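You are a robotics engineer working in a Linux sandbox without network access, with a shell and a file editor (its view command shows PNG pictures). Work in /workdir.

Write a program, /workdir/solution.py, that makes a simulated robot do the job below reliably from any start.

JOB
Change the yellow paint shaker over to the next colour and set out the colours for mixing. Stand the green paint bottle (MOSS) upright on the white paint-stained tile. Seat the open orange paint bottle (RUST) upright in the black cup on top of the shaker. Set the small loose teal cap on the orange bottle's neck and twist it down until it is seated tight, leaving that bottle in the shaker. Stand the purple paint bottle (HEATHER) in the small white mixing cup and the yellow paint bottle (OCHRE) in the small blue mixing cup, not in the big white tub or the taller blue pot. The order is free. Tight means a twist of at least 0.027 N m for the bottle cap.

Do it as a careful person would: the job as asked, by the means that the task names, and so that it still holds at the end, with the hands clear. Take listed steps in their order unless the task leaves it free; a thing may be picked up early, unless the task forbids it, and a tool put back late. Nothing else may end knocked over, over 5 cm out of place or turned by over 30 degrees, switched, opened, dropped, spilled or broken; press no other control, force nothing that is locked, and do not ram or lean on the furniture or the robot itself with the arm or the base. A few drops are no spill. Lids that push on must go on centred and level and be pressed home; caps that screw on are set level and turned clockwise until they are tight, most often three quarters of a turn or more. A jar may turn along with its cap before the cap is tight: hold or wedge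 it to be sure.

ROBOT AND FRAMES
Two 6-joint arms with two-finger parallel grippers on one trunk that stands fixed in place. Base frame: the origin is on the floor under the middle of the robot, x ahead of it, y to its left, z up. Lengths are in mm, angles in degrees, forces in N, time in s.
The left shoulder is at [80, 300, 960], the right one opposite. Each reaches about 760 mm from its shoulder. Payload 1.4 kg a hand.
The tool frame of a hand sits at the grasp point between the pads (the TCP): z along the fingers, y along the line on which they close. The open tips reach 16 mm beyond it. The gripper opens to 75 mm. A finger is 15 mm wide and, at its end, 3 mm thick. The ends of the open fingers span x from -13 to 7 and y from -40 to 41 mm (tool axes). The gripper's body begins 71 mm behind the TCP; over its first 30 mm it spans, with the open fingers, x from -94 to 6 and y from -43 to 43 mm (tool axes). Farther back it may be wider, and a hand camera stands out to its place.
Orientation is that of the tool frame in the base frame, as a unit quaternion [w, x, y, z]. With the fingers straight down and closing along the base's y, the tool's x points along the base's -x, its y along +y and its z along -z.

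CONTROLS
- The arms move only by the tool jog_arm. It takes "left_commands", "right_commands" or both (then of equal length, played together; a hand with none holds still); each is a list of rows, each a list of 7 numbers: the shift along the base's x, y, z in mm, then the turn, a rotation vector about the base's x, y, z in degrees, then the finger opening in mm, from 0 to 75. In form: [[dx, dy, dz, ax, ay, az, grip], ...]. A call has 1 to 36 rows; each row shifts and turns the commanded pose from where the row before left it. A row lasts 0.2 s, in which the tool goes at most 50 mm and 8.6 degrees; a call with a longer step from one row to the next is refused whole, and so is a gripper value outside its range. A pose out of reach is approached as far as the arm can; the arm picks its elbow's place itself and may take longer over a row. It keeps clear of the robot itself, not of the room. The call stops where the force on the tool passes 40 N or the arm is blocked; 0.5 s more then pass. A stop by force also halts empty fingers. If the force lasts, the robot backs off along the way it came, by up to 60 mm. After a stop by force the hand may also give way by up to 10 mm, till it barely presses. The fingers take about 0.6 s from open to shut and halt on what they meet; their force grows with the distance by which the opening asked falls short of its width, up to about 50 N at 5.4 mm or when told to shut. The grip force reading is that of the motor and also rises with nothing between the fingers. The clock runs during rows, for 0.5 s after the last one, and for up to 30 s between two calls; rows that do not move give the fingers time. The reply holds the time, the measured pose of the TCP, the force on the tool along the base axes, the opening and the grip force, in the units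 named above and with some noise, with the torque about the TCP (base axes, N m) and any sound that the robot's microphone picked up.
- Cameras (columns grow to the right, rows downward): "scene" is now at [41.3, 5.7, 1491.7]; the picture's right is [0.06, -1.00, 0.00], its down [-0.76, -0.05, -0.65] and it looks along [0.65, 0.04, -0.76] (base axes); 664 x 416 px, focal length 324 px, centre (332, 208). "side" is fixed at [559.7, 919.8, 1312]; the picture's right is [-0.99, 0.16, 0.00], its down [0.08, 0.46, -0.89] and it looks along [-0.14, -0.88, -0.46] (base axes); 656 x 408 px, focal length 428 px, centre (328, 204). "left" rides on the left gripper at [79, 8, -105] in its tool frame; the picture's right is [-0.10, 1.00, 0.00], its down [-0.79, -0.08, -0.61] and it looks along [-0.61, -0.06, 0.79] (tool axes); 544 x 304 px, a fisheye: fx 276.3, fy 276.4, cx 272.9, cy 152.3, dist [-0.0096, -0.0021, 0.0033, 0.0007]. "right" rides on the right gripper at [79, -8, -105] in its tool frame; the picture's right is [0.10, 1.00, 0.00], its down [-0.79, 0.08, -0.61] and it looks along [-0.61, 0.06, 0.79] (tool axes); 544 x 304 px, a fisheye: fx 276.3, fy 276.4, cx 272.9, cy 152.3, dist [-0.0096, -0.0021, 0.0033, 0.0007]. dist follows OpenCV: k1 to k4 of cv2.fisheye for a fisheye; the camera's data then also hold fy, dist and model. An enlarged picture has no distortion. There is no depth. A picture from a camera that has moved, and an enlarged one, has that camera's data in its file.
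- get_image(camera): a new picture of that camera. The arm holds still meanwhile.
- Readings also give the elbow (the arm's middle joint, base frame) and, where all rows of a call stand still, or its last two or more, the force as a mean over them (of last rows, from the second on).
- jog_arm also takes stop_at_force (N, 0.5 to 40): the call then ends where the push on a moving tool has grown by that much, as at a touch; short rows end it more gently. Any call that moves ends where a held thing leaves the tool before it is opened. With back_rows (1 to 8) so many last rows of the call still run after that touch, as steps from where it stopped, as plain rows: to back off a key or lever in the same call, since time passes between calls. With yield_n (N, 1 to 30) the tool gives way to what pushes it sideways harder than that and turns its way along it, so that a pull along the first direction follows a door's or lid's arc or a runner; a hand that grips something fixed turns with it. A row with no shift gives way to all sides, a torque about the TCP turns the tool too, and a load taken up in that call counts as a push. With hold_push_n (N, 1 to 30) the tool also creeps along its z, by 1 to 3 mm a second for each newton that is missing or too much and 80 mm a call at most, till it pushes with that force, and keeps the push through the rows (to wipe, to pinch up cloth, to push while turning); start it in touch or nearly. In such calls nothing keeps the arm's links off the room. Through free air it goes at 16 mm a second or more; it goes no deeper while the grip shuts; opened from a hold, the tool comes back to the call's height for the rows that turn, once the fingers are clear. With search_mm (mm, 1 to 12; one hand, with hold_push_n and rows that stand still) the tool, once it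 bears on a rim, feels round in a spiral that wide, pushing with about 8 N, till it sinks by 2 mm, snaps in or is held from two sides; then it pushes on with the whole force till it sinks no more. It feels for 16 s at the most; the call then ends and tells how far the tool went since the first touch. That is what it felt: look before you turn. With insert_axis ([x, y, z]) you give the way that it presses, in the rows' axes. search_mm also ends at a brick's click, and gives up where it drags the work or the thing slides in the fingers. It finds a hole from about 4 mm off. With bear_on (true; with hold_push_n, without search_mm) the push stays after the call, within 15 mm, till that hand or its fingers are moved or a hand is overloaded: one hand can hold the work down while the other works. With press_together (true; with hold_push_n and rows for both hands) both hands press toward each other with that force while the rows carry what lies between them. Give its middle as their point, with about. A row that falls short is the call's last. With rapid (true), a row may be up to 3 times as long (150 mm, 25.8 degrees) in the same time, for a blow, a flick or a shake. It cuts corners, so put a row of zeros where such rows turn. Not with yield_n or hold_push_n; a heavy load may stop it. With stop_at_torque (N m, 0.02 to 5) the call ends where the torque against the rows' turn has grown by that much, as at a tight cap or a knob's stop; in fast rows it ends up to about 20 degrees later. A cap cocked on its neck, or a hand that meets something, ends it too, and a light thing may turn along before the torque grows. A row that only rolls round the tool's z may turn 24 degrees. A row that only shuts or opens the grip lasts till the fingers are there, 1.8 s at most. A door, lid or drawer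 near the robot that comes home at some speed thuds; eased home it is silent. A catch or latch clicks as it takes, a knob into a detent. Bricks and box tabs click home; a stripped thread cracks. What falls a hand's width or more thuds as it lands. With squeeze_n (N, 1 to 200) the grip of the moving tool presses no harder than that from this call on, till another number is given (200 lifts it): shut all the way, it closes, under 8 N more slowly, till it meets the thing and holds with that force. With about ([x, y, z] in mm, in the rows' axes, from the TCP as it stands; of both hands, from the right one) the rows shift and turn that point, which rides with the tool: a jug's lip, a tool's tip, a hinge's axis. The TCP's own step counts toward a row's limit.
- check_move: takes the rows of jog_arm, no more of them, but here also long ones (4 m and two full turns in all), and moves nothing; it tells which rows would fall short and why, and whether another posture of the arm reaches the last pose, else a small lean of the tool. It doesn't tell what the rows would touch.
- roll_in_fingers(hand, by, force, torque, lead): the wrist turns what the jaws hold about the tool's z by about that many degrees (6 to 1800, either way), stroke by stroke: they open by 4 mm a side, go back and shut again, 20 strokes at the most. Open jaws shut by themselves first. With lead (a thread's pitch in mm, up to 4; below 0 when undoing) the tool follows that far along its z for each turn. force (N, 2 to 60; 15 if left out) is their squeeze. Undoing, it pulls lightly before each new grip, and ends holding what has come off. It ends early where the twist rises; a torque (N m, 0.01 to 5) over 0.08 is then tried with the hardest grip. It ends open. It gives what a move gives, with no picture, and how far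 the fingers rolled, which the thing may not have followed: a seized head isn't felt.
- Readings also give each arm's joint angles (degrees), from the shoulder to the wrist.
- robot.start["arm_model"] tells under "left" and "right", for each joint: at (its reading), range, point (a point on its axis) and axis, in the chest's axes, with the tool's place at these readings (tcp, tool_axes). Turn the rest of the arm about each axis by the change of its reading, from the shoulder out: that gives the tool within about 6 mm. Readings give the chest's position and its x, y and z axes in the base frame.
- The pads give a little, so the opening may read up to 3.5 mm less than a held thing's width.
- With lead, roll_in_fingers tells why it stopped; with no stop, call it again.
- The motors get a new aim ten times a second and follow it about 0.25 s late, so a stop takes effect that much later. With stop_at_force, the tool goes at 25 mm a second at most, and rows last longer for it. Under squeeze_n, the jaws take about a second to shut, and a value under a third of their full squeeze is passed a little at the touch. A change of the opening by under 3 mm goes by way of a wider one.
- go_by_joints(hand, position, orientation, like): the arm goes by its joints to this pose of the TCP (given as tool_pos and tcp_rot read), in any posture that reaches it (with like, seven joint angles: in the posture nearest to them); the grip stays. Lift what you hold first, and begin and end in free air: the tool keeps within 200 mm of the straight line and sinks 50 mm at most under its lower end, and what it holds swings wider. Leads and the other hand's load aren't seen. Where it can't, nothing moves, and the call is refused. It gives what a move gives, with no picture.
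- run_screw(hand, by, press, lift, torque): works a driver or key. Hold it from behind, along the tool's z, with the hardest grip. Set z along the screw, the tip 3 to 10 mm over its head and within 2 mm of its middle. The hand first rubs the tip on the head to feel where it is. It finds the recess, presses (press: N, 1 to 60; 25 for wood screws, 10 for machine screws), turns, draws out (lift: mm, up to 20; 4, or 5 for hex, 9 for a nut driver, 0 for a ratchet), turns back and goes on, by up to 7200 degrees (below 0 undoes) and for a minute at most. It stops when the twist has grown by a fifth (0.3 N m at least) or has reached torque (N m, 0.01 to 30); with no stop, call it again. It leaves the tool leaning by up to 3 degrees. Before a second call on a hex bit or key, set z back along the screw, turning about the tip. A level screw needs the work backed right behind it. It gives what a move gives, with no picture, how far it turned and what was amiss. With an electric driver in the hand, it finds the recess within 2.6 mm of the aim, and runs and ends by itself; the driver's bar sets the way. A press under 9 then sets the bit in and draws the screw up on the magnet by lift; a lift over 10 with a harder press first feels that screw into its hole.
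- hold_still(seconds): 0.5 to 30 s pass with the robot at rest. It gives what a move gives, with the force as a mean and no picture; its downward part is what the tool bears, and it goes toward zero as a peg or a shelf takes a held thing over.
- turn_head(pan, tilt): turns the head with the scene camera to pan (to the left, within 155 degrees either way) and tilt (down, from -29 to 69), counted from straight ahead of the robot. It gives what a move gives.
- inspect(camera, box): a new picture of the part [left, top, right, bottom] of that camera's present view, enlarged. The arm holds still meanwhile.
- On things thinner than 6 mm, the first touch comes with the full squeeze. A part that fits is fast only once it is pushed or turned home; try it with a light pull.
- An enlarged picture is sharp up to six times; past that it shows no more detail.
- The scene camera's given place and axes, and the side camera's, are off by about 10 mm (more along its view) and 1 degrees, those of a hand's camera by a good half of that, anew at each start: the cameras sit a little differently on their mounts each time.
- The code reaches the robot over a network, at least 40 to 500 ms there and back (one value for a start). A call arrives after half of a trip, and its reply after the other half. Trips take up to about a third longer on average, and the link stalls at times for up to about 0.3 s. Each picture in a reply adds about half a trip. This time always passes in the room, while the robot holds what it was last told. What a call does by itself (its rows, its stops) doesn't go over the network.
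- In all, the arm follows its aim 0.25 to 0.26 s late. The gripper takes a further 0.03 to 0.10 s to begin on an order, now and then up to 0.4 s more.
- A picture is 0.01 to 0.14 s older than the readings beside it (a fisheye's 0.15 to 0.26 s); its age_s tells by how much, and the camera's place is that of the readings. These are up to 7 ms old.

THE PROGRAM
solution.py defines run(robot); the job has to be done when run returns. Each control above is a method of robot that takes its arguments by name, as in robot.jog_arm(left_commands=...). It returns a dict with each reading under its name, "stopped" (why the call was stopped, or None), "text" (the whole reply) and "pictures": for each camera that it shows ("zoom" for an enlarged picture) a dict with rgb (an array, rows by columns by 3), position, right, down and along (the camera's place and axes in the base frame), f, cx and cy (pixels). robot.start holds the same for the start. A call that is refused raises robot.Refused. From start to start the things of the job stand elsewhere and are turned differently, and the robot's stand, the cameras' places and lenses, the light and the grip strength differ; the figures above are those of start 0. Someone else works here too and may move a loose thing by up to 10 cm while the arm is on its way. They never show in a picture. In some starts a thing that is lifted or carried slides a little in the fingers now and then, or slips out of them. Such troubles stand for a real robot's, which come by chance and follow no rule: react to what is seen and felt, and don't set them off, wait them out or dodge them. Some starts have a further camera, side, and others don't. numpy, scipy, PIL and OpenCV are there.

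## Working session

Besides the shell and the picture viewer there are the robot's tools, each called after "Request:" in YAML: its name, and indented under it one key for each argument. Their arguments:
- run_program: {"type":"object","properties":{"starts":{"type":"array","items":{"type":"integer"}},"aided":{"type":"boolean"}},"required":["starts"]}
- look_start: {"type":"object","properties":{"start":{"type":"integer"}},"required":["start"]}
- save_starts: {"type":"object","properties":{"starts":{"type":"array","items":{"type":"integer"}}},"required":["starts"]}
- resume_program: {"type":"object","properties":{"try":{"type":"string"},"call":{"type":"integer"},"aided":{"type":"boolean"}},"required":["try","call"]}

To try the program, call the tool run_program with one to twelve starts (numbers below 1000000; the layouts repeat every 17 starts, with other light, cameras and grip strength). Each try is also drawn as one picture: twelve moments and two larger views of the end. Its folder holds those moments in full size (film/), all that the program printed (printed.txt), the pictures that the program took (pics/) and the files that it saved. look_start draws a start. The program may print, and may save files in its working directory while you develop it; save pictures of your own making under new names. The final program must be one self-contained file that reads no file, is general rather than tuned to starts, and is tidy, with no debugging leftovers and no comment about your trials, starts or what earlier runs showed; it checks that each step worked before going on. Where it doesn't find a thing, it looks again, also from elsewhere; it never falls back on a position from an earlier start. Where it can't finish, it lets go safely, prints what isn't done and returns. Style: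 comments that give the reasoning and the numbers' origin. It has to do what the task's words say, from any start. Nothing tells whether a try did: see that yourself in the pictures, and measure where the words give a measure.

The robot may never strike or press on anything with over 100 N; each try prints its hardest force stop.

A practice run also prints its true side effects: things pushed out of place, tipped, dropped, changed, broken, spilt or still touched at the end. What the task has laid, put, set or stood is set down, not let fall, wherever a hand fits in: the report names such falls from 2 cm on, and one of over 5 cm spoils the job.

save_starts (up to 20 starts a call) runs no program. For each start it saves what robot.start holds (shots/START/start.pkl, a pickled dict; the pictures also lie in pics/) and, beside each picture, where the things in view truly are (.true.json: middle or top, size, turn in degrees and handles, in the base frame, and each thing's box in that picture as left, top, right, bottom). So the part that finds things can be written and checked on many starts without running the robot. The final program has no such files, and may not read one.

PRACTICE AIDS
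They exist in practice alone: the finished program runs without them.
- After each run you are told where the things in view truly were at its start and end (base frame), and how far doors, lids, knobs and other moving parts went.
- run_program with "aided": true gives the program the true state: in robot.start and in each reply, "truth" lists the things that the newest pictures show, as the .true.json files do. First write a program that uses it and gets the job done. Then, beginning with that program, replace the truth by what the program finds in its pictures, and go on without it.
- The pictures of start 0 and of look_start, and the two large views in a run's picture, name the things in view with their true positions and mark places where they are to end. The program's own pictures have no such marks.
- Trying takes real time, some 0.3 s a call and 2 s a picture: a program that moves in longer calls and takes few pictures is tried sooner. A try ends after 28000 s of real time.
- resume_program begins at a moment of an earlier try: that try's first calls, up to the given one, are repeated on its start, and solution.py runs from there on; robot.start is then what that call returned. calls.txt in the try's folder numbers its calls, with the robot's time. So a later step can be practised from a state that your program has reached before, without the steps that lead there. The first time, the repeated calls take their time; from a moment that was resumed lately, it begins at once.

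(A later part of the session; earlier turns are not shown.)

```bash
        arm.set_jaws(min(75.0, max(arm.gap + JAW_ROOM, 30)))
        if arm.load is not None:
            arm.load.pose, arm.load = pose, None
        path = arm.line_to(backed(arm.pose, BACK_OFF))
        path = path[np.minimum.accumulate(arm.leeway(path)) > 0.5]
        if len(path):
            arm.follow(path, 12)

    def make_safe(self):
        """After a setback: set down what is still held, and take the hands off the work."""
        for arm in self.rig.arms:
            with suppress(Setback):
                if arm.load is not None and arm.gap > 5:
                    self.put_aside(arm)
            with suppress(Setback):
                if not self.rig.at_rest(arm):
                    self.let_go(arm)

    def put_aside(self, arm):
        """Set the load on a bare place: upright if the hand can turn it so, else as it hangs."""
        planner, shape = Planner(self.scene, arm), arm.load.shape
        for tilt, spot in product((0, 90, tilt_of(arm.pose @ arm.grasp)), self.free_spots(arm.load)[:5]):
            for heading in range(0, 360, 45) if tilt else [0]:
                seat = shifted(resting(shape, heading, tilt), spot)
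                if planner.best_stand(seat, arm.grasp, arm.gap + JAW_ROOM)[1] is not None:
                    self.carry_over(arm, seat)
                    goal = stood_like(arm.pose @ arm.grasp, seat) @ np.linalg.inv(arm.grasp)
                    arm.glide(shifted(goal, 2 * UP), 4)
                    return self.let_go(arm, seat)


# ---------------------------------------------------------------- twisting the cap

class Capper:
    """Screws the cap down with the left hand while the right holds the bottle in the shaker.

    The shaker's cup is too shallow to keep the bottle from turning, and pressing on it starts
    the motor. The fingers are broad wedges, so two hands fit on the 7 cm bottle only with
    their tips, and from opposite sides.
    """

    # The right tips pass 2 mm over the cup's rim, with that hand's camera 13 mm over the bench.
    HOLD, HOLD_PITCH, HOLD_SQUEEZE = Grip(18, 4, 25), 75, 25
    TWIST, TWIST_PITCH, TWIST_SQUEEZE = Grip(61.3, 6.5, 17.3), 55, 15
    TWIST_OPENING = 24.0  # between strokes; any wider, a tip would touch the other hand
    SECTOR = 45  # the left hand keeps within so many degrees of opposite the right
    # Three times the 0.027 N m asked for, as the stop counts from whatever twist the closing
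    # jaws have left. The thread bears 0.3 N m.
    TORQUE = 0.08
    BACK_OFF = 55

    def __init__(self, scene):
        self.scene, self.rig = scene, scene.rig
        self.tight = False

    def hand(self, grip, pitch, yaw):
        foot = make_pose(self.scene.orange.pose[:3, 3], turn([0, 0, yaw]))
        return foot @ np.linalg.inv(grasp_for(grip, pitch))

    def plan(self):
        """The right hand's yaw, and the yaws between which the left hand strokes."""
        scene, rig = self.scene, self.rig

        def costs(arm, grip, pitch, yaws):
            planner, found = Planner(scene, arm, scene.orange, scene.cap, scene.shaker), {}
            for yaw in yaws:
                hand = self.hand(grip, pitch, yaw)
                postures = arm.angles_for(np.array([backed(hand, back) for back in (0, 25, self.BACK_OFF)]))
                found[yaw] = planner.cost(postures, 40) if arm.leeway(postures).min() > 6 else np.inf
            return found

        holds = costs(rig.right, self.HOLD, self.HOLD_PITCH, range(50, 125, 5))
        twists = costs(rig.left, self.TWIST, self.TWIST_PITCH, range(-180, 0, 5))
        options = []
        for yaw, cost in holds.items():
            sector = range(yaw - 180 + self.SECTOR, yaw - 181 - self.SECTOR, -5)
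            for free, stroke in groupby(sector, lambda angle: twists[angle] < 1.5):
                stroke = list(stroke)
                if free and len(stroke) > 3 and np.isfinite(cost):
                    options.append((cost + 15 / len(stroke), yaw, stroke[0], stroke[-1]))
        if not options:
            raise Setback("both hands cannot get at the bottle in the shaker")
        trace("twist plan", min(options))
        return min(options)[1:]

    def close_in(self, arm, hand, opening):
        """Bring open jaws round the bottle. Held so level, a hand sees little of the bench,
        so the bottle itself, as the head has placed it, tells where the hand is."""
        bottle, scene = self.scene.orange, self.scene
        Planner(scene, arm).travel(arm.angles_for(shifted(backed(hand(), self.BACK_OFF), 6 * UP)))
        arm.set_jaws(opening)
        scene.must_see(bottle, None)
        for back in (22, 1.5):
            view = self.rig.hand_close_up(arm, bottle.middle, 50)
            seen = fit_shape(bottle.shape, bottle.pose, [view], [1, 1, 2, 0, 0, 0], screens=scene.screens(bottle))
            sure = agreement(bottle.shape, seen, [view], scene.screens(bottle))
            trace("close in", arm.side, sure, seen[:3, 3] - bottle.pose[:3, 3], arm.drift)
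            if sure < 0.45:
                raise Setback(f"the {arm.side} hand does not see the bottle in the shaker")
            # Along the line of sight one picture tells less than the calibration does.
            miss, sight = seen[:3, 3] - bottle.pose[:3, 3], unit(bottle.middle - view.eye)
            arm.drift = arm.drift - miss + 0.7 * (miss @ sight) * sight
            arm.glide(shifted(backed(hand(), back), 0.15 * back * UP), 6)
        arm.settle(hand(), (1.0, 1.2))

    def sweep(self, start, end, step, **options):
        """Swing the left hand round the bottle's axis. Returns the yaw at which it ends."""
        arm = self.rig.left
        yaws = np.linspace(start, end, 2 + int(abs(end - start) / step))[1:]
        arm.play([arm.angles_for(self.hand(self.TWIST, self.TWIST_PITCH, yaw)) for yaw in yaws], **options)
        return np.degrees(np.arctan2(arm.pose[1, 2], arm.pose[0, 2]))

    def strokes(self, start, end, most, **options):
        """Turn the cap by up to `most` degrees, from and back to `start` with open jaws.

        Returns how far it turned, and whether two strokes running were stopped by its twist.
        """
        left, right = self.rig.arms
        turned, stops = 0.0, 0
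        while stops < 2 and turned < most:
            left.settle(self.hand(self.TWIST, self.TWIST_PITCH, start), (1.0, 1.2), 6)
            left.set_jaws(0, self.TWIST_SQUEEZE)
            if abs(left.gap + 1 - self.TWIST.width) > 2.5 or abs(right.gap + 1 - self.HOLD.width) > 2.5:
                raise Setback("a hand has lost its hold on the cap or the bottle")
            yaw = self.sweep(start, end, 2.5, **options)
            turned += abs(yaw - start)
            stops = stops + 1 if left.twist_stop else 0
            trace("stroke", turned, stops, left.gap, right.gap, left.pose[:3, 3] - self.hand(self.TWIST, self.TWIST_PITCH, yaw)[:3, 3])
            left.set_jaws(self.TWIST_OPENING)
            self.sweep(yaw, start, 5)
        return turned, stops == 2

    def cap_gap(self):
        """How far the cap stands above its seat, seen side-on by the left hand."""
        scene, bottle = self.scene, self.scene.orange
        view = self.rig.hand_close_up(self.rig.left, transform(bottle.pose, 42 * UP), 42)
        body = fit_shape(bottle.shape, bottle.pose, [view], [2, 2, 2, 2, 2, 0], screens=scene.screens(bottle))
        seat = body @ make_pose(CAP_SEAT * UP)
        cap = fit_shape(CAP, shifted(seat, UP), [view], [0.1, 0.1, 3, 0, 0, 0], screens=[(bottle.shape, body)])
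        trace("cap gap", seen_from(seat, cap[:3, 3]), agreement(CAP, cap, [view]), agreement(bottle.shape, body, [view], scene.screens(bottle)), tilt_of(body))
        return seen_from(seat, cap[:3, 3])[2]

    def tighten(self):
        left, right = self.rig.arms
        yaw, start, end = self.plan()
        twisting = partial(self.hand, self.TWIST, self.TWIST_PITCH, start)
        self.close_in(right, partial(self.hand, self.HOLD, self.HOLD_PITCH, yaw), self.HOLD.width + 12)
        right.set_jaws(0, self.HOLD_SQUEEZE)
        self.close_in(left, twisting, self.TWIST_OPENING + 2)
        # The thread is one turn long; the rest is for a cap that spins a while before it catches.
        turned, stopped = self.strokes(start, end, 720, stop_at_torque=self.TORQUE)
        left.glide(backed(twisting(), 30), 8)
        # A cocked cap resists too, but stands nearly a pitch too high and has hardly turned.
        self.tight = stopped and self.cap_gap() < THREAD_PITCH * (0.8 if turned > 270 else 0.45)
        if stopped and not self.tight:
            left.glide(twisting(), 6)
            self.sweep(start, end, 5)
            self.strokes(end, start, turned + 90)
        for arm in (left, right):
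            arm.set_jaws(self.HOLD.width + 12 if arm is right else arm.opening)
            arm.glide(backed(arm.pose, self.BACK_OFF), 10)
        if not self.tight:
            raise Setback("the cap " + ("jammed before its seat" if stopped else "turns without getting tight"))
        print(f"The cap turned by {turned:.0f} degrees and then held against {self.TORQUE} N m.")


# ---------------------------------------------------------------- the job

Step = namedtuple("Step", "words things is_ready is_done do")


class Job:
    """Looks at the bench, does one step that is still open, and looks again, till none is left."""

    TRIES = 6  # for each step
    UPRIGHT = 6  # degrees

    def __init__(self, robot):
        self.rig = Rig(robot)
        scene = self.scene = Scene(self.rig)
        self.mover, self.capper = Mover(scene), Capper(scene)
        seat = self.placing("seat the orange bottle in the shaker", scene.orange, scene.shaker,
                            lambda: not scene.shaker.bears(scene.green))
        self.steps = [
            self.placing("stand the green bottle on the tile", scene.green, scene.tile), seat,
            Step("set the cap on the orange bottle", (scene.cap, scene.orange), seat.is_done,
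                 self.capped, partial(self.mover.move, scene.cap, scene.orange)),
            Step("twist the cap tight", (), lambda: seat.is_done() and self.capped(),
                 lambda: self.capper.tight and self.capped(), self.capper.tighten),
            self.placing("stand the purple bottle in the white cup", scene.purple, scene.white_cup),
            self.placing("stand the yellow bottle in the blue cup", scene.yellow, scene.blue_cup)]

    def placing(self, words, thing, holder, is_ready=lambda: True):
        return Step(words, (thing, holder), is_ready,
                    lambda: holder.bears(thing) and tilt_of(thing.pose) < self.UPRIGHT,
                    partial(self.mover.move, thing, holder))

    def capped(self):
        return self.scene.orange.bears(self.scene.cap)

    def park(self):
        for arm in self.rig.arms:
            if not self.rig.at_rest(arm):
                try:
                    Planner(self.scene, arm).travel(self.rig.rest_angles(arm))
                except Setback:
                    self.rig.swing_aside(arm)

    def look(self, survey):
        self.scene.update(survey)
        self.scene.map_clutter(survey)
        self.survey = survey

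    def find(self, things):
        """Look from elsewhere for those of the things that the head has not found."""
        views = self.rig.further_views()
        while missing := [thing for thing in things if thing.pose is None]:
            view = next(views, None)
            if view is None:
                raise Setback(f"the {missing[0].name} is nowhere to be seen")
            for thing in missing:
                self.scene.seek(thing, [view])
        views.close()
        self.scene.map_clutter(self.survey)

    def work(self):
        for arm in self.rig.arms:
            self.rig.swing_aside(arm)
        self.look(self.rig.calibrate())
        tries = dict.fromkeys(self.steps, 0)
        while waiting := [step for step in self.steps
                          if not step.is_done() and step.is_ready() and tries[step] < self.TRIES]:
            # After two setbacks the other steps get their turn: they may clear the way.
            step = min(waiting, key=lambda step: tries[step] // 2)
            tries[step] += 1
            trace("STEP", step.words)
            try:
                self.find(step.things)
                step.do()
            except Setback as setback:
                print(f"Setback while trying to {step.words}: {setback}.")
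                trace("SETBACK", setback)
                self.mover.make_safe()
            self.park()
            self.look(self.rig.survey())
            self.capper.tight &= self.scene.cap.pose is None or self.scene.orange.pose is None or self.capped()


def run(robot):
    job = Job(robot)
    try:
        job.work()
    except Setback as setback:
        print(f"Cannot go on: {setback}.")
    left_over = [step.words for step in job.steps if not step.is_done()]
    print(f"Not done: {'; '.join(left_over)}." if left_over else "The job is done.")
EOF
python3 - <<'EOF'
s=open('src/a_geometry.py').read()
s=s.replace("""from copy import copy
from functools import cached_property
from itertools import combinations, product
""","""from collections import namedtuple
from contextlib import suppress
from copy import copy
from functools import cached_property, partial
from itertools import combinations, groupby, product
from operator import itemgetter
""")
s=s.replace("from scipy.ndimage import gaussian_filter1d","from scipy.ndimage import binary_erosion, gaussian_filter1d").replace("ConvexHull, KDTree","ConvexHull, Delaunay, KDTree")
s=s.replace("UP = np.array([0.0, 0.0, 1.0])\n","UP = np.array([0.0, 0.0, 1.0])\nfirst = itemgetter(0)\n")
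s=s.replace('''def grid(''','''def stood_like(pose, target):
    """A pose with its origin and z axis on the target's, turned no more than that takes."""
    axis = unit(np.cross(pose[:3, 2], target[:3, 2]) + 1e-12)
    return make_pose(target[:3, 3], turn(axis * tilt_of(pose, target[:3, 2])) @ pose[:3, :3])


def grid(''')
open('src/a_geometry.py','w').write(s)

s=open('src/b_pictures.py').read()
s=s.replace('''        seen = self.contains(self.project(points), 3)
        for solid, pose in [*self.screens, *screens]:
            seen &= ~solid.hides(seen_from(pose, points), seen_from(pose, self.eye))
        return seen
''','''        return self.contains(self.project(points), 3) & ~screened(points, self.eye, [*self.screens, *screens])
''')
s=s.replace('''def stitch(views):''','''def screened(points, eye, screens):
    """Which points one of the screens, each a body and its pose, hides from the eye."""
    hidden = np.zeros(points.shape[:-1], bool)
    for body, pose in screens:
        local, local_eye = seen_from(pose, points), seen_from(pose, eye)
        near = np.linalg.norm(np.cross(body.middle - local, unit(local_eye - local)), axis=-1) < body.size
        if near.any():
            hidden[near] |= body.hides(local[near], local_eye)
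    return hidden


def stitch(views):''')
s=s.replace('''    first = views[0]
    size = (first.centre - views[-1].centre + first.rgb.shape[1::-1]).astype(int)''','''    whole = views[0]
    size = (whole.centre - views[-1].centre + whole.rgb.shape[1::-1]).astype(int)''').replace("np.eye(2), first.centre","np.eye(2), whole.centre").replace("    first.rgb = rgb\n    return first","    whole.rgb = rgb\n    return whole")
s=s.replace("first = view.pose","before = view.pose").replace("turned_about(first, pivot","turned_about(before, pivot").replace("view.pose = first","view.pose = before")
open('src/b_pictures.py','w').write(s)

s=open('src/c_shapes.py').read()
s=s.replace("        self.size = np.hypot(self.height / 2, self.radius)\n","        self.middle, self.size = UP * self.height / 2, np.hypot(self.height / 2, self.radius)\n")
s=s.replace('''        """Whether the shape itself stands between its points and the eye."""
        steps = np.arange(1.0, 2 * self.size, 0.5)
        probes = points[:, None] + unit(eye - points)[:, None] * steps[:, None]
''','''        """Whether the shape stands between each point and the eye."""
        sight = unit(eye - points)
        start = np.maximum(1.0, ((self.middle - points) * sight).sum(1, keepdims=True) - self.size)
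        steps = start + np.arange(0, 2 * self.size, 0.5)
        probes = points[:, None] + sight[:, None] * steps[..., None]
''')
s=s.replace("height, radius, size = 7.0, 50.0, 71.0\n    cloud = around(radius, 5) + height * UP","height, radius, size = 7.0, 49.5, 71.0\n    middle, cloud = UP * height / 2, around(50, 5) + height * UP\n    CONVINCING = 1.35  # a corner of the white wall comes to 1.27")
s=s.replace('''    def __init__(self, *nodes, hollow=False):''','''    # Likeness plus agreement (see below): the true things come to 1.3 or more in good light,
    # the best look-alikes on the bench to 0.95.
    CONVINCING = 1.05

    def __init__(self, *nodes, hollow=False):''')
s=s.replace("transform(pose, UP * shape.height / 2)","transform(pose, shape.middle)")
s=s.replace("CAP_SEAT = 51.0  # the height of a tight cap's rim over the bottle's foot","CAP_SEAT = 51.0  # the height of a tight cap's rim over the bottle's foot\nTHREAD_PITCH = 2.0  # a loose cap stands that much higher, and is tight after one turn")
s=s.replace('''class Solid:''','''def resting(shape, heading, tilt):
    """The pose of a shape that leans by `tilt` toward `heading` and rests on the level of the origin."""
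    rotation = turn([0, 0, heading]) @ turn([0, tilt, 0])
    return make_pose(-UP * min(0, (shape.cloud @ rotation[2]).min()), rotation)


class Solid:''')
s=s.replace("        self.planes = np.unique","        self.middle = corners.mean(0)\n        self.size = np.linalg.norm(corners - self.middle, axis=1).max()\n        self.planes = np.unique")
open('src/c_shapes.py','w').write(s)

s=open('src/d_arm.py').read()
s=s.replace('''    FINGER = np.array([(x, y, 16) for x in (6.5, -6.5) for y in (0, 3)] + [(6.5, 27, -48), (-94, 0, -52), (-94, 27, -52)]
                      + [(x, y, -68) for x in (6.5, -94) for y in (0, 27)])''','''    TIP = 16
    FINGER = np.vstack([grid([6.5, -6.5], [0, 3], [TIP]), (6.5, 27, -48), grid([-94], [0, 27], [-52]),
                        grid([6.5, -94], [0, 27], [-68])])''')
s=s.replace('''    @property
    def pose(self):
        """Where the tool truly is."""
        return shifted(self.modelled_pose(self.angles + self.slack, self.error), self.drift)
''','''    def pose_at(self, q):
        return shifted(self.modelled_pose(q, self.error), self.drift)

    @property
    def pose(self):
        """Where the tool truly is."""
        return self.pose_at(self.angles + self.slack)
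''')
s=s.replace('''        *_, forearm, wrist, _, tool = shifted(self.stand(self.error), self.drift) @ self.link_poses(q + self.error[:6] + self.sag(q))
''','''        stand = shifted(self.stand(self.error), self.drift)
        *_, forearm, wrist, _, tool = stand @ self.link_poses(q + self.error[:6] + self.sag(q))
''')
s=s.replace('''            if reply["stopped"] or short > 16:  # friction alone leaves up to a centimetre
                self.aim = self.angles.copy()
                raise Setback(f"the {self.side} arm stopped: {reply['stopped'] or 'it fell short'}")
        return reply
''','''            self.twist_stop = "torque grew" in (reply["stopped"] or "")
            if reply["stopped"] or short > 16:  # friction alone leaves up to a centimetre
                self.aim = self.angles.copy()
                if self.twist_stop:
                    return
                raise Setback(f"the {self.side} arm {reply['stopped'] or 'fell short'}")
''')
s=s.replace('''        """Go through a list of joint angles, each joint aimed ahead by what it trails."""
        start = self.angles + self.slack
        rows = self.rows_along([start, *path], step)
''','''        self.play(self.rows_along([self.angles + self.slack, *path], step))

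    def play(self, rows, **options):
        """Go through joint angles, one to a row, each joint aimed ahead by what it trails."""
        start = self.angles + self.slack
''').replace("        self.send(aims)\n","        self.send(aims, **options)\n")
s=s.replace("        self.load = self.grasp = None  #","        self.twist_stop = False  # whether the last move ended on a torque that was asked for\n        self.load = self.grasp = None  #")
open('src/d_arm.py','w').write(s)

s=open('src/e_rig.py').read()
s=s.replace('''        reply = getattr(self.robot, control)(**arguments)
''','''        try:
            reply = getattr(self.robot, control)(**arguments)
        except self.robot.Refused as refusal:
            raise Setback(f"the robot refused {control}: {refusal}") from None
''')
s=s.replace('''    def survey(self):''','''    def survey(self, span=(-560, 640)):''').replace("for y in (-560, 640)])","for y in span])")
s=s.replace('''    def clear_the_view(self):
        """From wherever they begin, lift the hands over all the paint things and swing them aside."""
        for arm in self.arms:
            pose = arm.pose
            rise = max(0, BENCH + 200 - pose[2, 3])
            # The wrist can point straight down only low or near, so the hand draws back as it rises.
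            back = unit((arm.shoulder - pose[:3, 3]) * [1, 1, 0])
            arm.follow([arm.read_angles(shifted(pose, rise * (UP + 0.6 * back))), self.rest_angles(arm)])
''','''    def at_rest(self, arm):
        return np.abs(arm.angles - self.rest_angles(arm)).max() < 4

    def swing_aside(self, arm):
        """From wherever it is, lift a hand over all the paint things and take it to its rest."""
        pose = arm.read_pose(arm.angles)
        rise = max(0, BENCH + 200 - pose[2, 3])
        # The wrist can point straight down only low or near, so the hand draws back as it rises.
        back = unit((arm.shoulder - pose[:3, 3]) * [1, 1, 0])
        high = arm.read_angles(shifted(pose, rise * (UP + 0.6 * back)))
        arm.follow([np.clip(high, *arm.limits.T), self.rest_angles(arm)])

    def lookouts(self, arm):
        """Lead a hand over its half of the bench, halting for pictures, and back to its rest."""
        # Distance, swing inward, height, then the hand's own yaw and pitch: varied, so
        # that each joint's error shows by itself, and 50 mm above the loaded shaker.
        for far, swing, high, yaw, pitch in ((370, -10, 190, 0, 5), (420, -5, 200, 50, 30),
                                             (560, 5, 215, 0, 50), (440, 15, 195, -50, 30),
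                                             (400, 25, 250, 0, 25), (430, 30, 190, 55, 25),
                                             (550, 42, 200, -10, 42), (450, 38, 190, -40, 25)):
            heading = -swing * arm.outward
            place = arm.shoulder * [1, 1, 0] + turn([0, 0, heading]) @ [far, 0, BENCH + high]
            arm.follow([arm.read_angles(make_pose(place, hand_axes(heading - yaw * arm.outward, pitch)))], 40)
            yield
        arm.follow([self.rest_angles(arm)], 40)

    def further_views(self):
        """Views from elsewhere: of the bench's far left end, and from the hands of what the head cannot see."""
        self.turn_head(40, 45)
        view = self.survey((500, 1000))
        self.turn_head(0, 50)
        yield view
        for arm in self.arms:
            yield from [self.hand_view(arm) for _ in self.lookouts(arm)]
''')
a=s.index("            # Distance, swing inward, height, then the hand's own yaw and pitch: varied, so\n            # that"); b=s.index("                view = self.hand_picture(arm, self.WIDE_BOX)\n                views.append")
s=s[:a]+"            for _ in self.lookouts(arm):\n"+s[b:]
s=s.replace("            arm.follow([self.rest_angles(arm)], 40)\n            tips[arm]","            tips[arm]")
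s=s.replace('''        self.map = GrainMap(survey)
        return survey''','''        # Only the bench's own grain lines up from two viewpoints; that of the floor does not.
        rays = seen_from(self.map.camera, np.vstack([places for *_, (_, places, _) in shots]))
        self.bench_area = Delaunay(meet_level(survey.pose, rays, BENCH)[:, :2])
        self.map = GrainMap(survey)
        return survey''')
s=s.replace("        self.map = None\n","        self.map = self.bench_area = self.whole_scene = None\n").replace("        self.tips = tips  # DEV\n","")
open('src/e_rig.py','w').write(s.rstrip()+"\n\n")

s=open('src/f_scene.py').read()
s=s.replace("transform(self.pose, UP * self.shape.height / 2)","transform(self.pose, self.shape.middle)")
s=s.replace('''    def guesses(''','''    def must_see(self, thing, arm, with_head=True):
        """Look at a thing with the head, a hand or both; it is a setback if it is not where it was."""
        views = [self.rig.head_close_up(thing.middle, 70)] if with_head else []
        views += [self.rig.hand_view(arm)] if arm else []
        if not self.confirm(thing, views):
            self.seek(thing, views)
            raise Setback(f"the {thing.name} is not where it was")

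    def guesses(''')
open('src/f_scene.py','w').write(s)
s=open('src/h_job.py').read()
s=s.replace("UP * shape.height / 2","shape.middle")
open('src/h_job.py','w').write(s)

s=open('src/dev.py').read()
s=s.replace("    try: _run(Recorder(robot))","    R = Recorder(robot)\n    try: _run(R)").replace("_pickle.dump((robot.start, slim)","_pickle.dump((R.start, slim)")
s=s.replace("            if 'truth' in r: s.truth = r['truth']\n","""            if 'truth' in r and name == 'inspect':
                t = r['truth']; t = t['things'] if isinstance(t, dict) else t
                now = [f"{x['name'].split()[-1]}{[int(c) for c in x['centre']]}t{x['tilt']}y{x['yaw']:.0f}".replace(' ', '') for x in t if x['name'] in ('paint bottle', 'bottle cap', 'mixing cup', 'palette tile', 'paint shaker') and 'centre' in x]
                new = [x for x in now if x not in _SEEN]; _SEEN.update(now)
                if new: trace('   TRUTH', *new)
""").replace("_REC = []","_REC = []; _SEEN = set()")
open('src/dev.py','w').write(s)
EOF
./build.sh; cat > t_job.py <<'EOF'
import replay,sys,os,time,numpy as np
S=replay.module(); os.chdir('/tmp')
for s in sys.argv[1:]:
    t=time.time()
    try: S.run(replay.Replay(s,int(os.environ.get('STOP',10**9))))
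    except replay.Done: pass
    print('cpu',time.time()-t)
EOF
STOP=48 python3 t_job.py 008_start15 2>&1 | cut -c1-220
```

```text
TRUTH bottle[470,200,900]t0y-90 tile[351,414,803]t0y-67 bottle[527,376,834]t0y-165 bottle[430,-350,834]t0y-90 cup[641,-333,821]t0y-58 bottle[430,-210,834]t0y-90 cup[451,-84,821]t0y-11 cap[430,-350,863]t0y-90 cap[410,300,
TRUTH cap[470,200,929]t0y-90 shaker[470,200,828]t0y-90
TRUTH cap[430,-210,863]t0y-90
calibration shots left 5
calibration shots right 4
calibrated left [-0.96 0.53 0.43 1.54 1.33 0.29 5.73 -4.58 -2.04 -0.18 0.25 -0.1 0.18 -0.43 -2.42 0.01 -0.99 0. ]
calibrated right [ 0.9 0.86 0.2 -1.86 -1.52 -2.05 -3.07 4.54 1.05 0.27 0.11 0.22 -0.04 0.51 -0.42 -0.25 -1.25 0. ]
head [ 3.35 14.82 -16.62 -0.66 -1.34 -0.35] rms 0.76 tips [-0.6 0.01 0.29 0.05 0.37 -0.2 -0.46 0.3 ]
seek shaker [1.32] (array([466.12, 210.66, 800. ]), 0)
seek tile [] None
seek white cup [0.] None
seek blue cup [1.55] (array([452.3 , -73.55, 800. ]), 0)
seek green bottle [1.68] (array([464.69, 210.17, 866. ]), 0)
seek purple bottle [1.55] (array([ 438.44, -339.47, 800. ]), 0)
seek yellow bottle [1.46] (array([ 435.03, -199.63, 800. ]), 0)
seek orange bottle [1.52] (array([517.74, 386.94, 800. ]), 0)
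seek cap [1.79] (array([402.64, 308.22, 800. ]), 0)
seek tile [] None
seek white cup [0.] None
STEP stand the green bottle on the tile
replay diverged at 47 inspect turn_head
cpu 9.515724897384644
```

```bash
cd /workdir && ls && wc -l src/*.py && cat src/a_geometry.py src/b_pictures.py
```

```text
__pycache__
build.sh
cal006.pkl
exp
found008.pkl
inhand.pkl
mont.py
old
pic.py
pics
replay.py
runs
shots
solution.py
src
start0
t_agree.py
t_cal.py
t_col.py
t_find.py
t_hull.py
t_hull2.py
t_job.py
t_joint.py
t_pred.py
t_prof.py
t_prof2.py
t_two.py
truth.py
v
vw.py
  112 src/a_geometry.py
  203 src/b_pictures.py
  285 src/c_shapes.py
  258 src/d_arm.py
   45 src/dev.py
  229 src/e_rig.py
  175 src/f_scene.py
  118 src/g_planner.py
  419 src/h_job.py
 1844 total
"""Change the paint shaker over to RUST and set the other colours out for mixing.

Units are mm, degrees, N and s. A pose is a 4 x 4 matrix in the base frame.
"""
from collections import namedtuple
from contextlib import suppress
from copy import copy
from functools import cached_property, partial
from itertools import combinations, groupby, product
from operator import itemgetter

import cv2
import numpy as np
from scipy.ndimage import binary_erosion, gaussian_filter1d
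from scipy.spatial import ConvexHull, Delaunay, KDTree
from scipy.spatial.transform import Rotation

# The bench top is the level from which all heights are counted. The calibration
# moves cameras and arms to agree with it, so the figure is only a first guess.
BENCH = 800.0
UP = np.array([0.0, 0.0, 1.0])
first = itemgetter(0)


class Setback(Exception):
    """A step did not work; the job takes a fresh look and tries again."""


# ---------------------------------------------------------------- geometry

def turn(vector):
    return Rotation.from_rotvec(vector, degrees=True).as_matrix()


def turn_vector(matrix):
    return Rotation.from_matrix(matrix).as_rotvec(degrees=True)


def unit(v):
    return v / np.linalg.norm(v, axis=-1, keepdims=True)


def make_pose(position, rotation=np.eye(3)):
    position = np.asarray(position, float)
    pose = np.zeros(np.broadcast_shapes(position.shape[:-1], rotation.shape[:-2]) + (4, 4))
    pose[..., :3, :3], pose[..., :3, 3], pose[..., 3, 3] = rotation, position, 1
    return pose


def nudge(six):
    """The pose for a small shift and turn."""
    return make_pose(six[:3], turn(six[3:6]))


def shifted(pose, by):
    return make_pose(by) @ pose


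def turned_about(pose, point, vector):
    return make_pose(point, turn(vector)) @ make_pose(-np.asarray(point)) @ pose


def transform(pose, points):
    return np.asarray(points) @ pose[:3, :3].T + pose[:3, 3]


def seen_from(pose, points):
    return (np.asarray(points) - pose[:3, 3]) @ pose[:3, :3]


def hand_axes(yaw, pitch):
    """Tool axes with level jaws: the fingers lean by pitch from straight down, toward yaw."""
    return turn([0, 0, yaw]) @ turn([0, -pitch, 0]) @ np.diag([-1.0, 1.0, -1.0])


def tilt_of(pose, axis=UP):
    return np.degrees(np.arccos(np.clip(pose[:3, 2] @ axis, -1, 1)))


def stood_like(pose, target):
    """A pose with its origin and z axis on the target's, turned no more than that takes."""
    axis = unit(np.cross(pose[:3, 2], target[:3, 2]) + 1e-12)
    return make_pose(target[:3, 3], turn(axis * tilt_of(pose, target[:3, 2])) @ pose[:3, :3])


def grid(xs, ys, zs=(0,)):
    return np.array(np.meshgrid(xs, ys, zs, indexing="ij"), float).reshape(3, -1).T


def around(reach, step):
    """Level shifts of up to `reach` to all sides."""
    steps = np.arange(-reach, reach + 0.1, step)
    return grid(steps, steps)


def solve(residuals, spread, rounds=4, outlier=2.5):
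    """Robust Gauss-Newton for parameters that are a priori 0 +- spread.

    The residuals come in standard deviations; those beyond `outlier` lose
    their weight. Returns the parameters and their standard deviations.
    """
    spread = np.asarray(spread, float)
    y, eye = np.zeros(len(spread)), np.eye(len(spread))
    for k in range(rounds):
        r = residuals(y * spread)
        jacobian = np.array([residuals((y + 1e-4 * e) * spread) - r for e in eye]).T / 1e-4
        scale = max(outlier, 3 * np.median(np.abs(r))) if k < rounds - 1 else outlier
        weighted = jacobian.T / (1 + (r / scale) ** 2)
        normal = weighted @ jacobian + eye
        y -= np.linalg.solve(normal, weighted @ r + y)
    return y * spread, np.sqrt(np.diag(np.linalg.inv(normal))) * spread


# ---------------------------------------------------------------- pictures

def told_pose(picture):
    axes = np.array([picture["right"], picture["down"], picture["along"]]).T
    return make_pose(picture["position"], Rotation.from_matrix(axes).as_matrix())


# Each colour's log(red / green) + i log(green / blue) once the wood is balanced, from
# washed out by gloss to full: read off the things in head and hand pictures.
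COLOURS = {"teal": (-0.13 + 0.02j, -0.46 - 0.08j), "blue": (-0.1 - 0.08j, -0.42 - 0.29j),
           "green": (-0.02 + 0.35j, -0.12 + 0.6j), "orange": (0.5 + 0.48j, 0.69 + 0.74j),
           "purple": (0.33 - 0.15j, 0.41 - 0.43j), "yellow": (0.3 + 0.62j, 0.37 + 0.93j),
           "white": (0.02 + 0j, 0.14 + 0.17j), "wood": (0.21 + 0.28j, 0.27 + 0.37j),
           "mat": (0.6 - 0.3j, 0.9 - 0.48j)}
COLOUR_NAMES = [*COLOURS, "black"]


class View:
    """An enlarged, hence undistorted, picture with the best known pose of its camera."""

    def __init__(self, picture, camera):
        self.camera, self.rgb, self.f = camera, picture["rgb"], picture["f"]
        self.centre = np.array([picture["cx"], picture["cy"]]) - 0.5
        self.pose = self.told = told_pose(picture)
        self.gain = np.ones(3)
        self.screens = []  # the robot's own parts as they stood, each a (Solid, pose)

    @property
    def eye(self):
        return self.pose[:3, 3]

    @cached_property
    def tones(self):
        """Log colours, in which a shadow shifts all three alike; the offset tames dark noise."""
        return np.log(cv2.GaussianBlur((self.rgb * self.gain).astype(np.float32), (0, 0), 0.7) + 12)

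    @cached_property
    def colours(self):
        red, green, blue = cv2.split(self.tones)
        hue = red - green + 1j * (green - blue)
        nearest = np.argmin([abs(hue - pale - np.clip(((hue - pale) / (full - pale)).real, 0, 1) * (full - pale))
                             for pale, full in COLOURS.values()], axis=0)
        dull = np.isin(nearest, [COLOUR_NAMES.index("white"), COLOUR_NAMES.index("wood")])
        return np.where(dull & (green < np.log(72)), COLOUR_NAMES.index("black"), nearest)

    def colours_at(self, pixels):
        u, v = np.moveaxis(np.clip(pixels + 0.5, 0, np.array(self.rgb.shape[1::-1]) - 1).astype(int), -1, 0)
        return self.colours[v, u]

    def shows(self, points, screens=()):
        """Which points lie in the picture with no part of the robot, nor a further screen, before them."""
        return self.contains(self.project(points), 3) & ~screened(points, self.eye, [*self.screens, *screens])

    def project(self, points):
        local = seen_from(self.pose, points)
        return self.centre + self.f * local[..., :2] / np.maximum(local[..., 2:], 1.0)

    def rays(self, pixels):
        """Directions in the camera's own axes."""
        flat = (np.asarray(pixels, float) - self.centre) / self.f
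        return np.concatenate([flat, np.ones_like(flat[..., :1])], -1)

    def hit(self, pixels, height):
        return meet_level(self.pose, self.rays(pixels), height)

    def contains(self, pixels, border=1):
        size = np.array(self.rgb.shape[1::-1])
        return ((pixels >= border) & (pixels <= size - 1 - border)).all(-1)


def screened(points, eye, screens):
    """Which points one of the screens, each a body and its pose, hides from the eye."""
    hidden = np.zeros(points.shape[:-1], bool)
    for body, pose in screens:
        local, local_eye = seen_from(pose, points), seen_from(pose, eye)
        near = np.linalg.norm(np.cross(body.middle - local, unit(local_eye - local)), axis=-1) < body.size
        if near.any():
            hidden[near] |= body.hides(local[near], local_eye)
    return hidden


def stitch(views):
    """Join equal enlargements from one camera pose; the first is top left, the last bottom right."""
    whole = views[0]
    size = (whole.centre - views[-1].centre + whole.rgb.shape[1::-1]).astype(int)
    rgb = np.zeros((size[1], size[0], 3), np.uint8)
    for view in views:
        cv2.warpAffine(view.rgb, np.c_[np.eye(2), whole.centre - view.centre], size, rgb,
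                       cv2.INTER_LINEAR, cv2.BORDER_TRANSPARENT)
    whole.rgb = rgb
    return whole


def meet_level(camera, rays, height):
    """Where rays, given in a camera's axes, meet a level plane."""
    rays = rays @ camera[:3, :3].T
    return camera[:3, 3] + rays * ((height - camera[2, 3]) / rays[..., 2])[..., None]


class GrainMap:
    """The bench's wood grain and the cutting mat's grid, seen from above at 1 mm a pixel.

    A hand camera's picture laid over this map tells where the hand truly is,
    which the motors' readings do only to a centimetre and several degrees.
    """

    CORNER, SIZE = np.array([200, -700]), (800, 1450)
    MAT_THICKNESS = 2.0  # from the mat's parallax against the wood

    def __init__(self, view):
        cells = np.moveaxis(np.indices(self.SIZE), 0, -1) + self.CORNER
        self.points = np.dstack([cells, np.full(self.SIZE, BENCH)])
        self.camera = view.pose
        seen, *layers = self.from_above(view)
        self.grain, self.wood, self.mat = (layer * seen for layer in layers)

    def from_above(self, view):
        pixels = view.project(self.points).astype(np.float32)
        rgb = cv2.remap(cv2.GaussianBlur(view.rgb, (0, 0), 0.6), pixels, None, cv2.INTER_LINEAR)
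        # A band-pass of the log brightness, scaled to equal contrast, ignores shadows.
        grain = np.log(rgb.sum(2, dtype=np.float32) + 20)
        grain = cv2.GaussianBlur(grain, (0, 0), 0.8) - cv2.GaussianBlur(grain, (0, 0), 3.5)
        grain /= np.sqrt(cv2.GaussianBlur(grain * grain, (0, 0), 5) + 2e-5)
        hue, saturation, value = cv2.split(cv2.cvtColor(cv2.blur(rgb, (3, 3)), cv2.COLOR_RGB2HSV))
        wood = (hue > 5) & (hue < 24) & (saturation > 45) & (saturation < 165) & (value > 65)
        mat = (hue > 150) & (hue < 176) & (saturation > 100) & (value > 80)
        return view.contains(pixels, 7), grain, wood, mat

    def match(self, view, reach, half, count):
        """Seek about `count` patches of the view in the map, up to `reach` mm off.

        Returns for each its ray in the view, its true place and a 2 x 2 weight:
        grain fixes a patch far better across its lines than along them.
        """
        seen, grain, wood, mat = self.from_above(view)
        pixel_length = ((self.points - view.eye) ** 2).sum(2) / (view.eye[2] - BENCH) / view.f
        usable = seen & (wood | mat) & (self.wood | self.mat) & (pixel_length < 3)
        usable = cv2.blur(usable.astype(np.float32), (2 * half + 1,) * 2) > 0.97
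        wide = half + reach
        usable[:wide] = usable[-wide:] = usable[:, :wide] = usable[:, -wide:] = False
        stride = max(6, int(np.sqrt(usable.sum() / count)))
        cells, found, weights = [], [], []
        for i, j in np.argwhere(usable[::stride, ::stride]) * stride:
            score = cv2.matchTemplate(self.grain[i - wide:i + wide + 1, j - wide:j + wide + 1],
                                      grain[i - half:i + half + 1, j - half:j + half + 1],
                                      cv2.TM_CCOEFF_NORMED)
            a, b = np.unravel_index(score.argmax(), score.shape)
            if score[a, b] < 0.35 or min(a, b) == 0 or max(a, b) == 2 * reach:
                continue
            s = score[a - 1:a + 2, b - 1:b + 2].astype(float)
            skew = (s[0, 2] + s[2, 0] - s[0, 0] - s[2, 2]) / 4
            bend = np.array([[2 * s[1, 1] - s[0, 1] - s[2, 1], skew],
                             [skew, 2 * s[1, 1] - s[1, 0] - s[1, 2]]])
            if np.linalg.det(bend) < 1e-5:
                continue
            peak = np.linalg.solve(bend, [(s[2, 1] - s[0, 1]) / 2, (s[1, 2] - s[1, 0]) / 2])
            cell = (i + a - reach, j + b - reach)
            cells.append(self.points[i, j])
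            found.append([*(self.CORNER + cell + peak), BENCH, self.mat[cell]])
            # 0.15 is the scatter that is left when a picture's pose is fitted freely.
            weights.append(np.linalg.cholesky(bend / (1.03 - s[1, 1])).T / 0.15)
        if len(found) < 15:
            return None
        found = np.array(found)
        map_rays = transform(np.linalg.inv(self.camera), found[:, :3])
        places = meet_level(self.camera, map_rays, BENCH + self.MAT_THICKNESS * found[:, 3])
        return view.rays(view.project(cells)), places, np.array(weights)

    def register(self, view, pivot, spread, reaches):
        """Correct the view's pose, which may be off by `spread` (mm, degrees) about `pivot`.

        Returns the matches that agree, or None, with the pose as it was.
        """
        before = view.pose

        def camera(x):
            return shifted(turned_about(before, pivot, x[3:]), x[:3])

        for reach in reaches:
            matches = self.match(view, reach, 18 if reach > 5 else 12, 150)
            if matches is None:
                break
            if reach > 10:  # a wide search also finds look-alikes of a patch
                guess = meet_level(view.pose, matches[0], BENCH)[:, :2]
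                _, agree = cv2.findHomography(guess, matches[1][:, :2].copy(), cv2.RANSAC, 3.0)
                if agree is None or agree.sum() < 15:
                    break
                matches = [m[agree.ravel() > 0] for m in matches]
            x, _ = solve(lambda x: grain_misfit(camera(x), *matches).ravel(), np.repeat(spread, 3), 6)
            view.pose = camera(x)
        else:
            agree = np.abs(grain_misfit(view.pose, *matches)).max(1) < 3
            if agree.sum() >= 20 and agree.mean() > 0.6:
                return [m[agree] for m in matches]
        view.pose = before
        return None


def grain_misfit(camera, rays, places, weights):
    miss = meet_level(camera, rays, places[:, 2]) - places
    return np.einsum("nij,nj->ni", weights, miss[:, :2])
```

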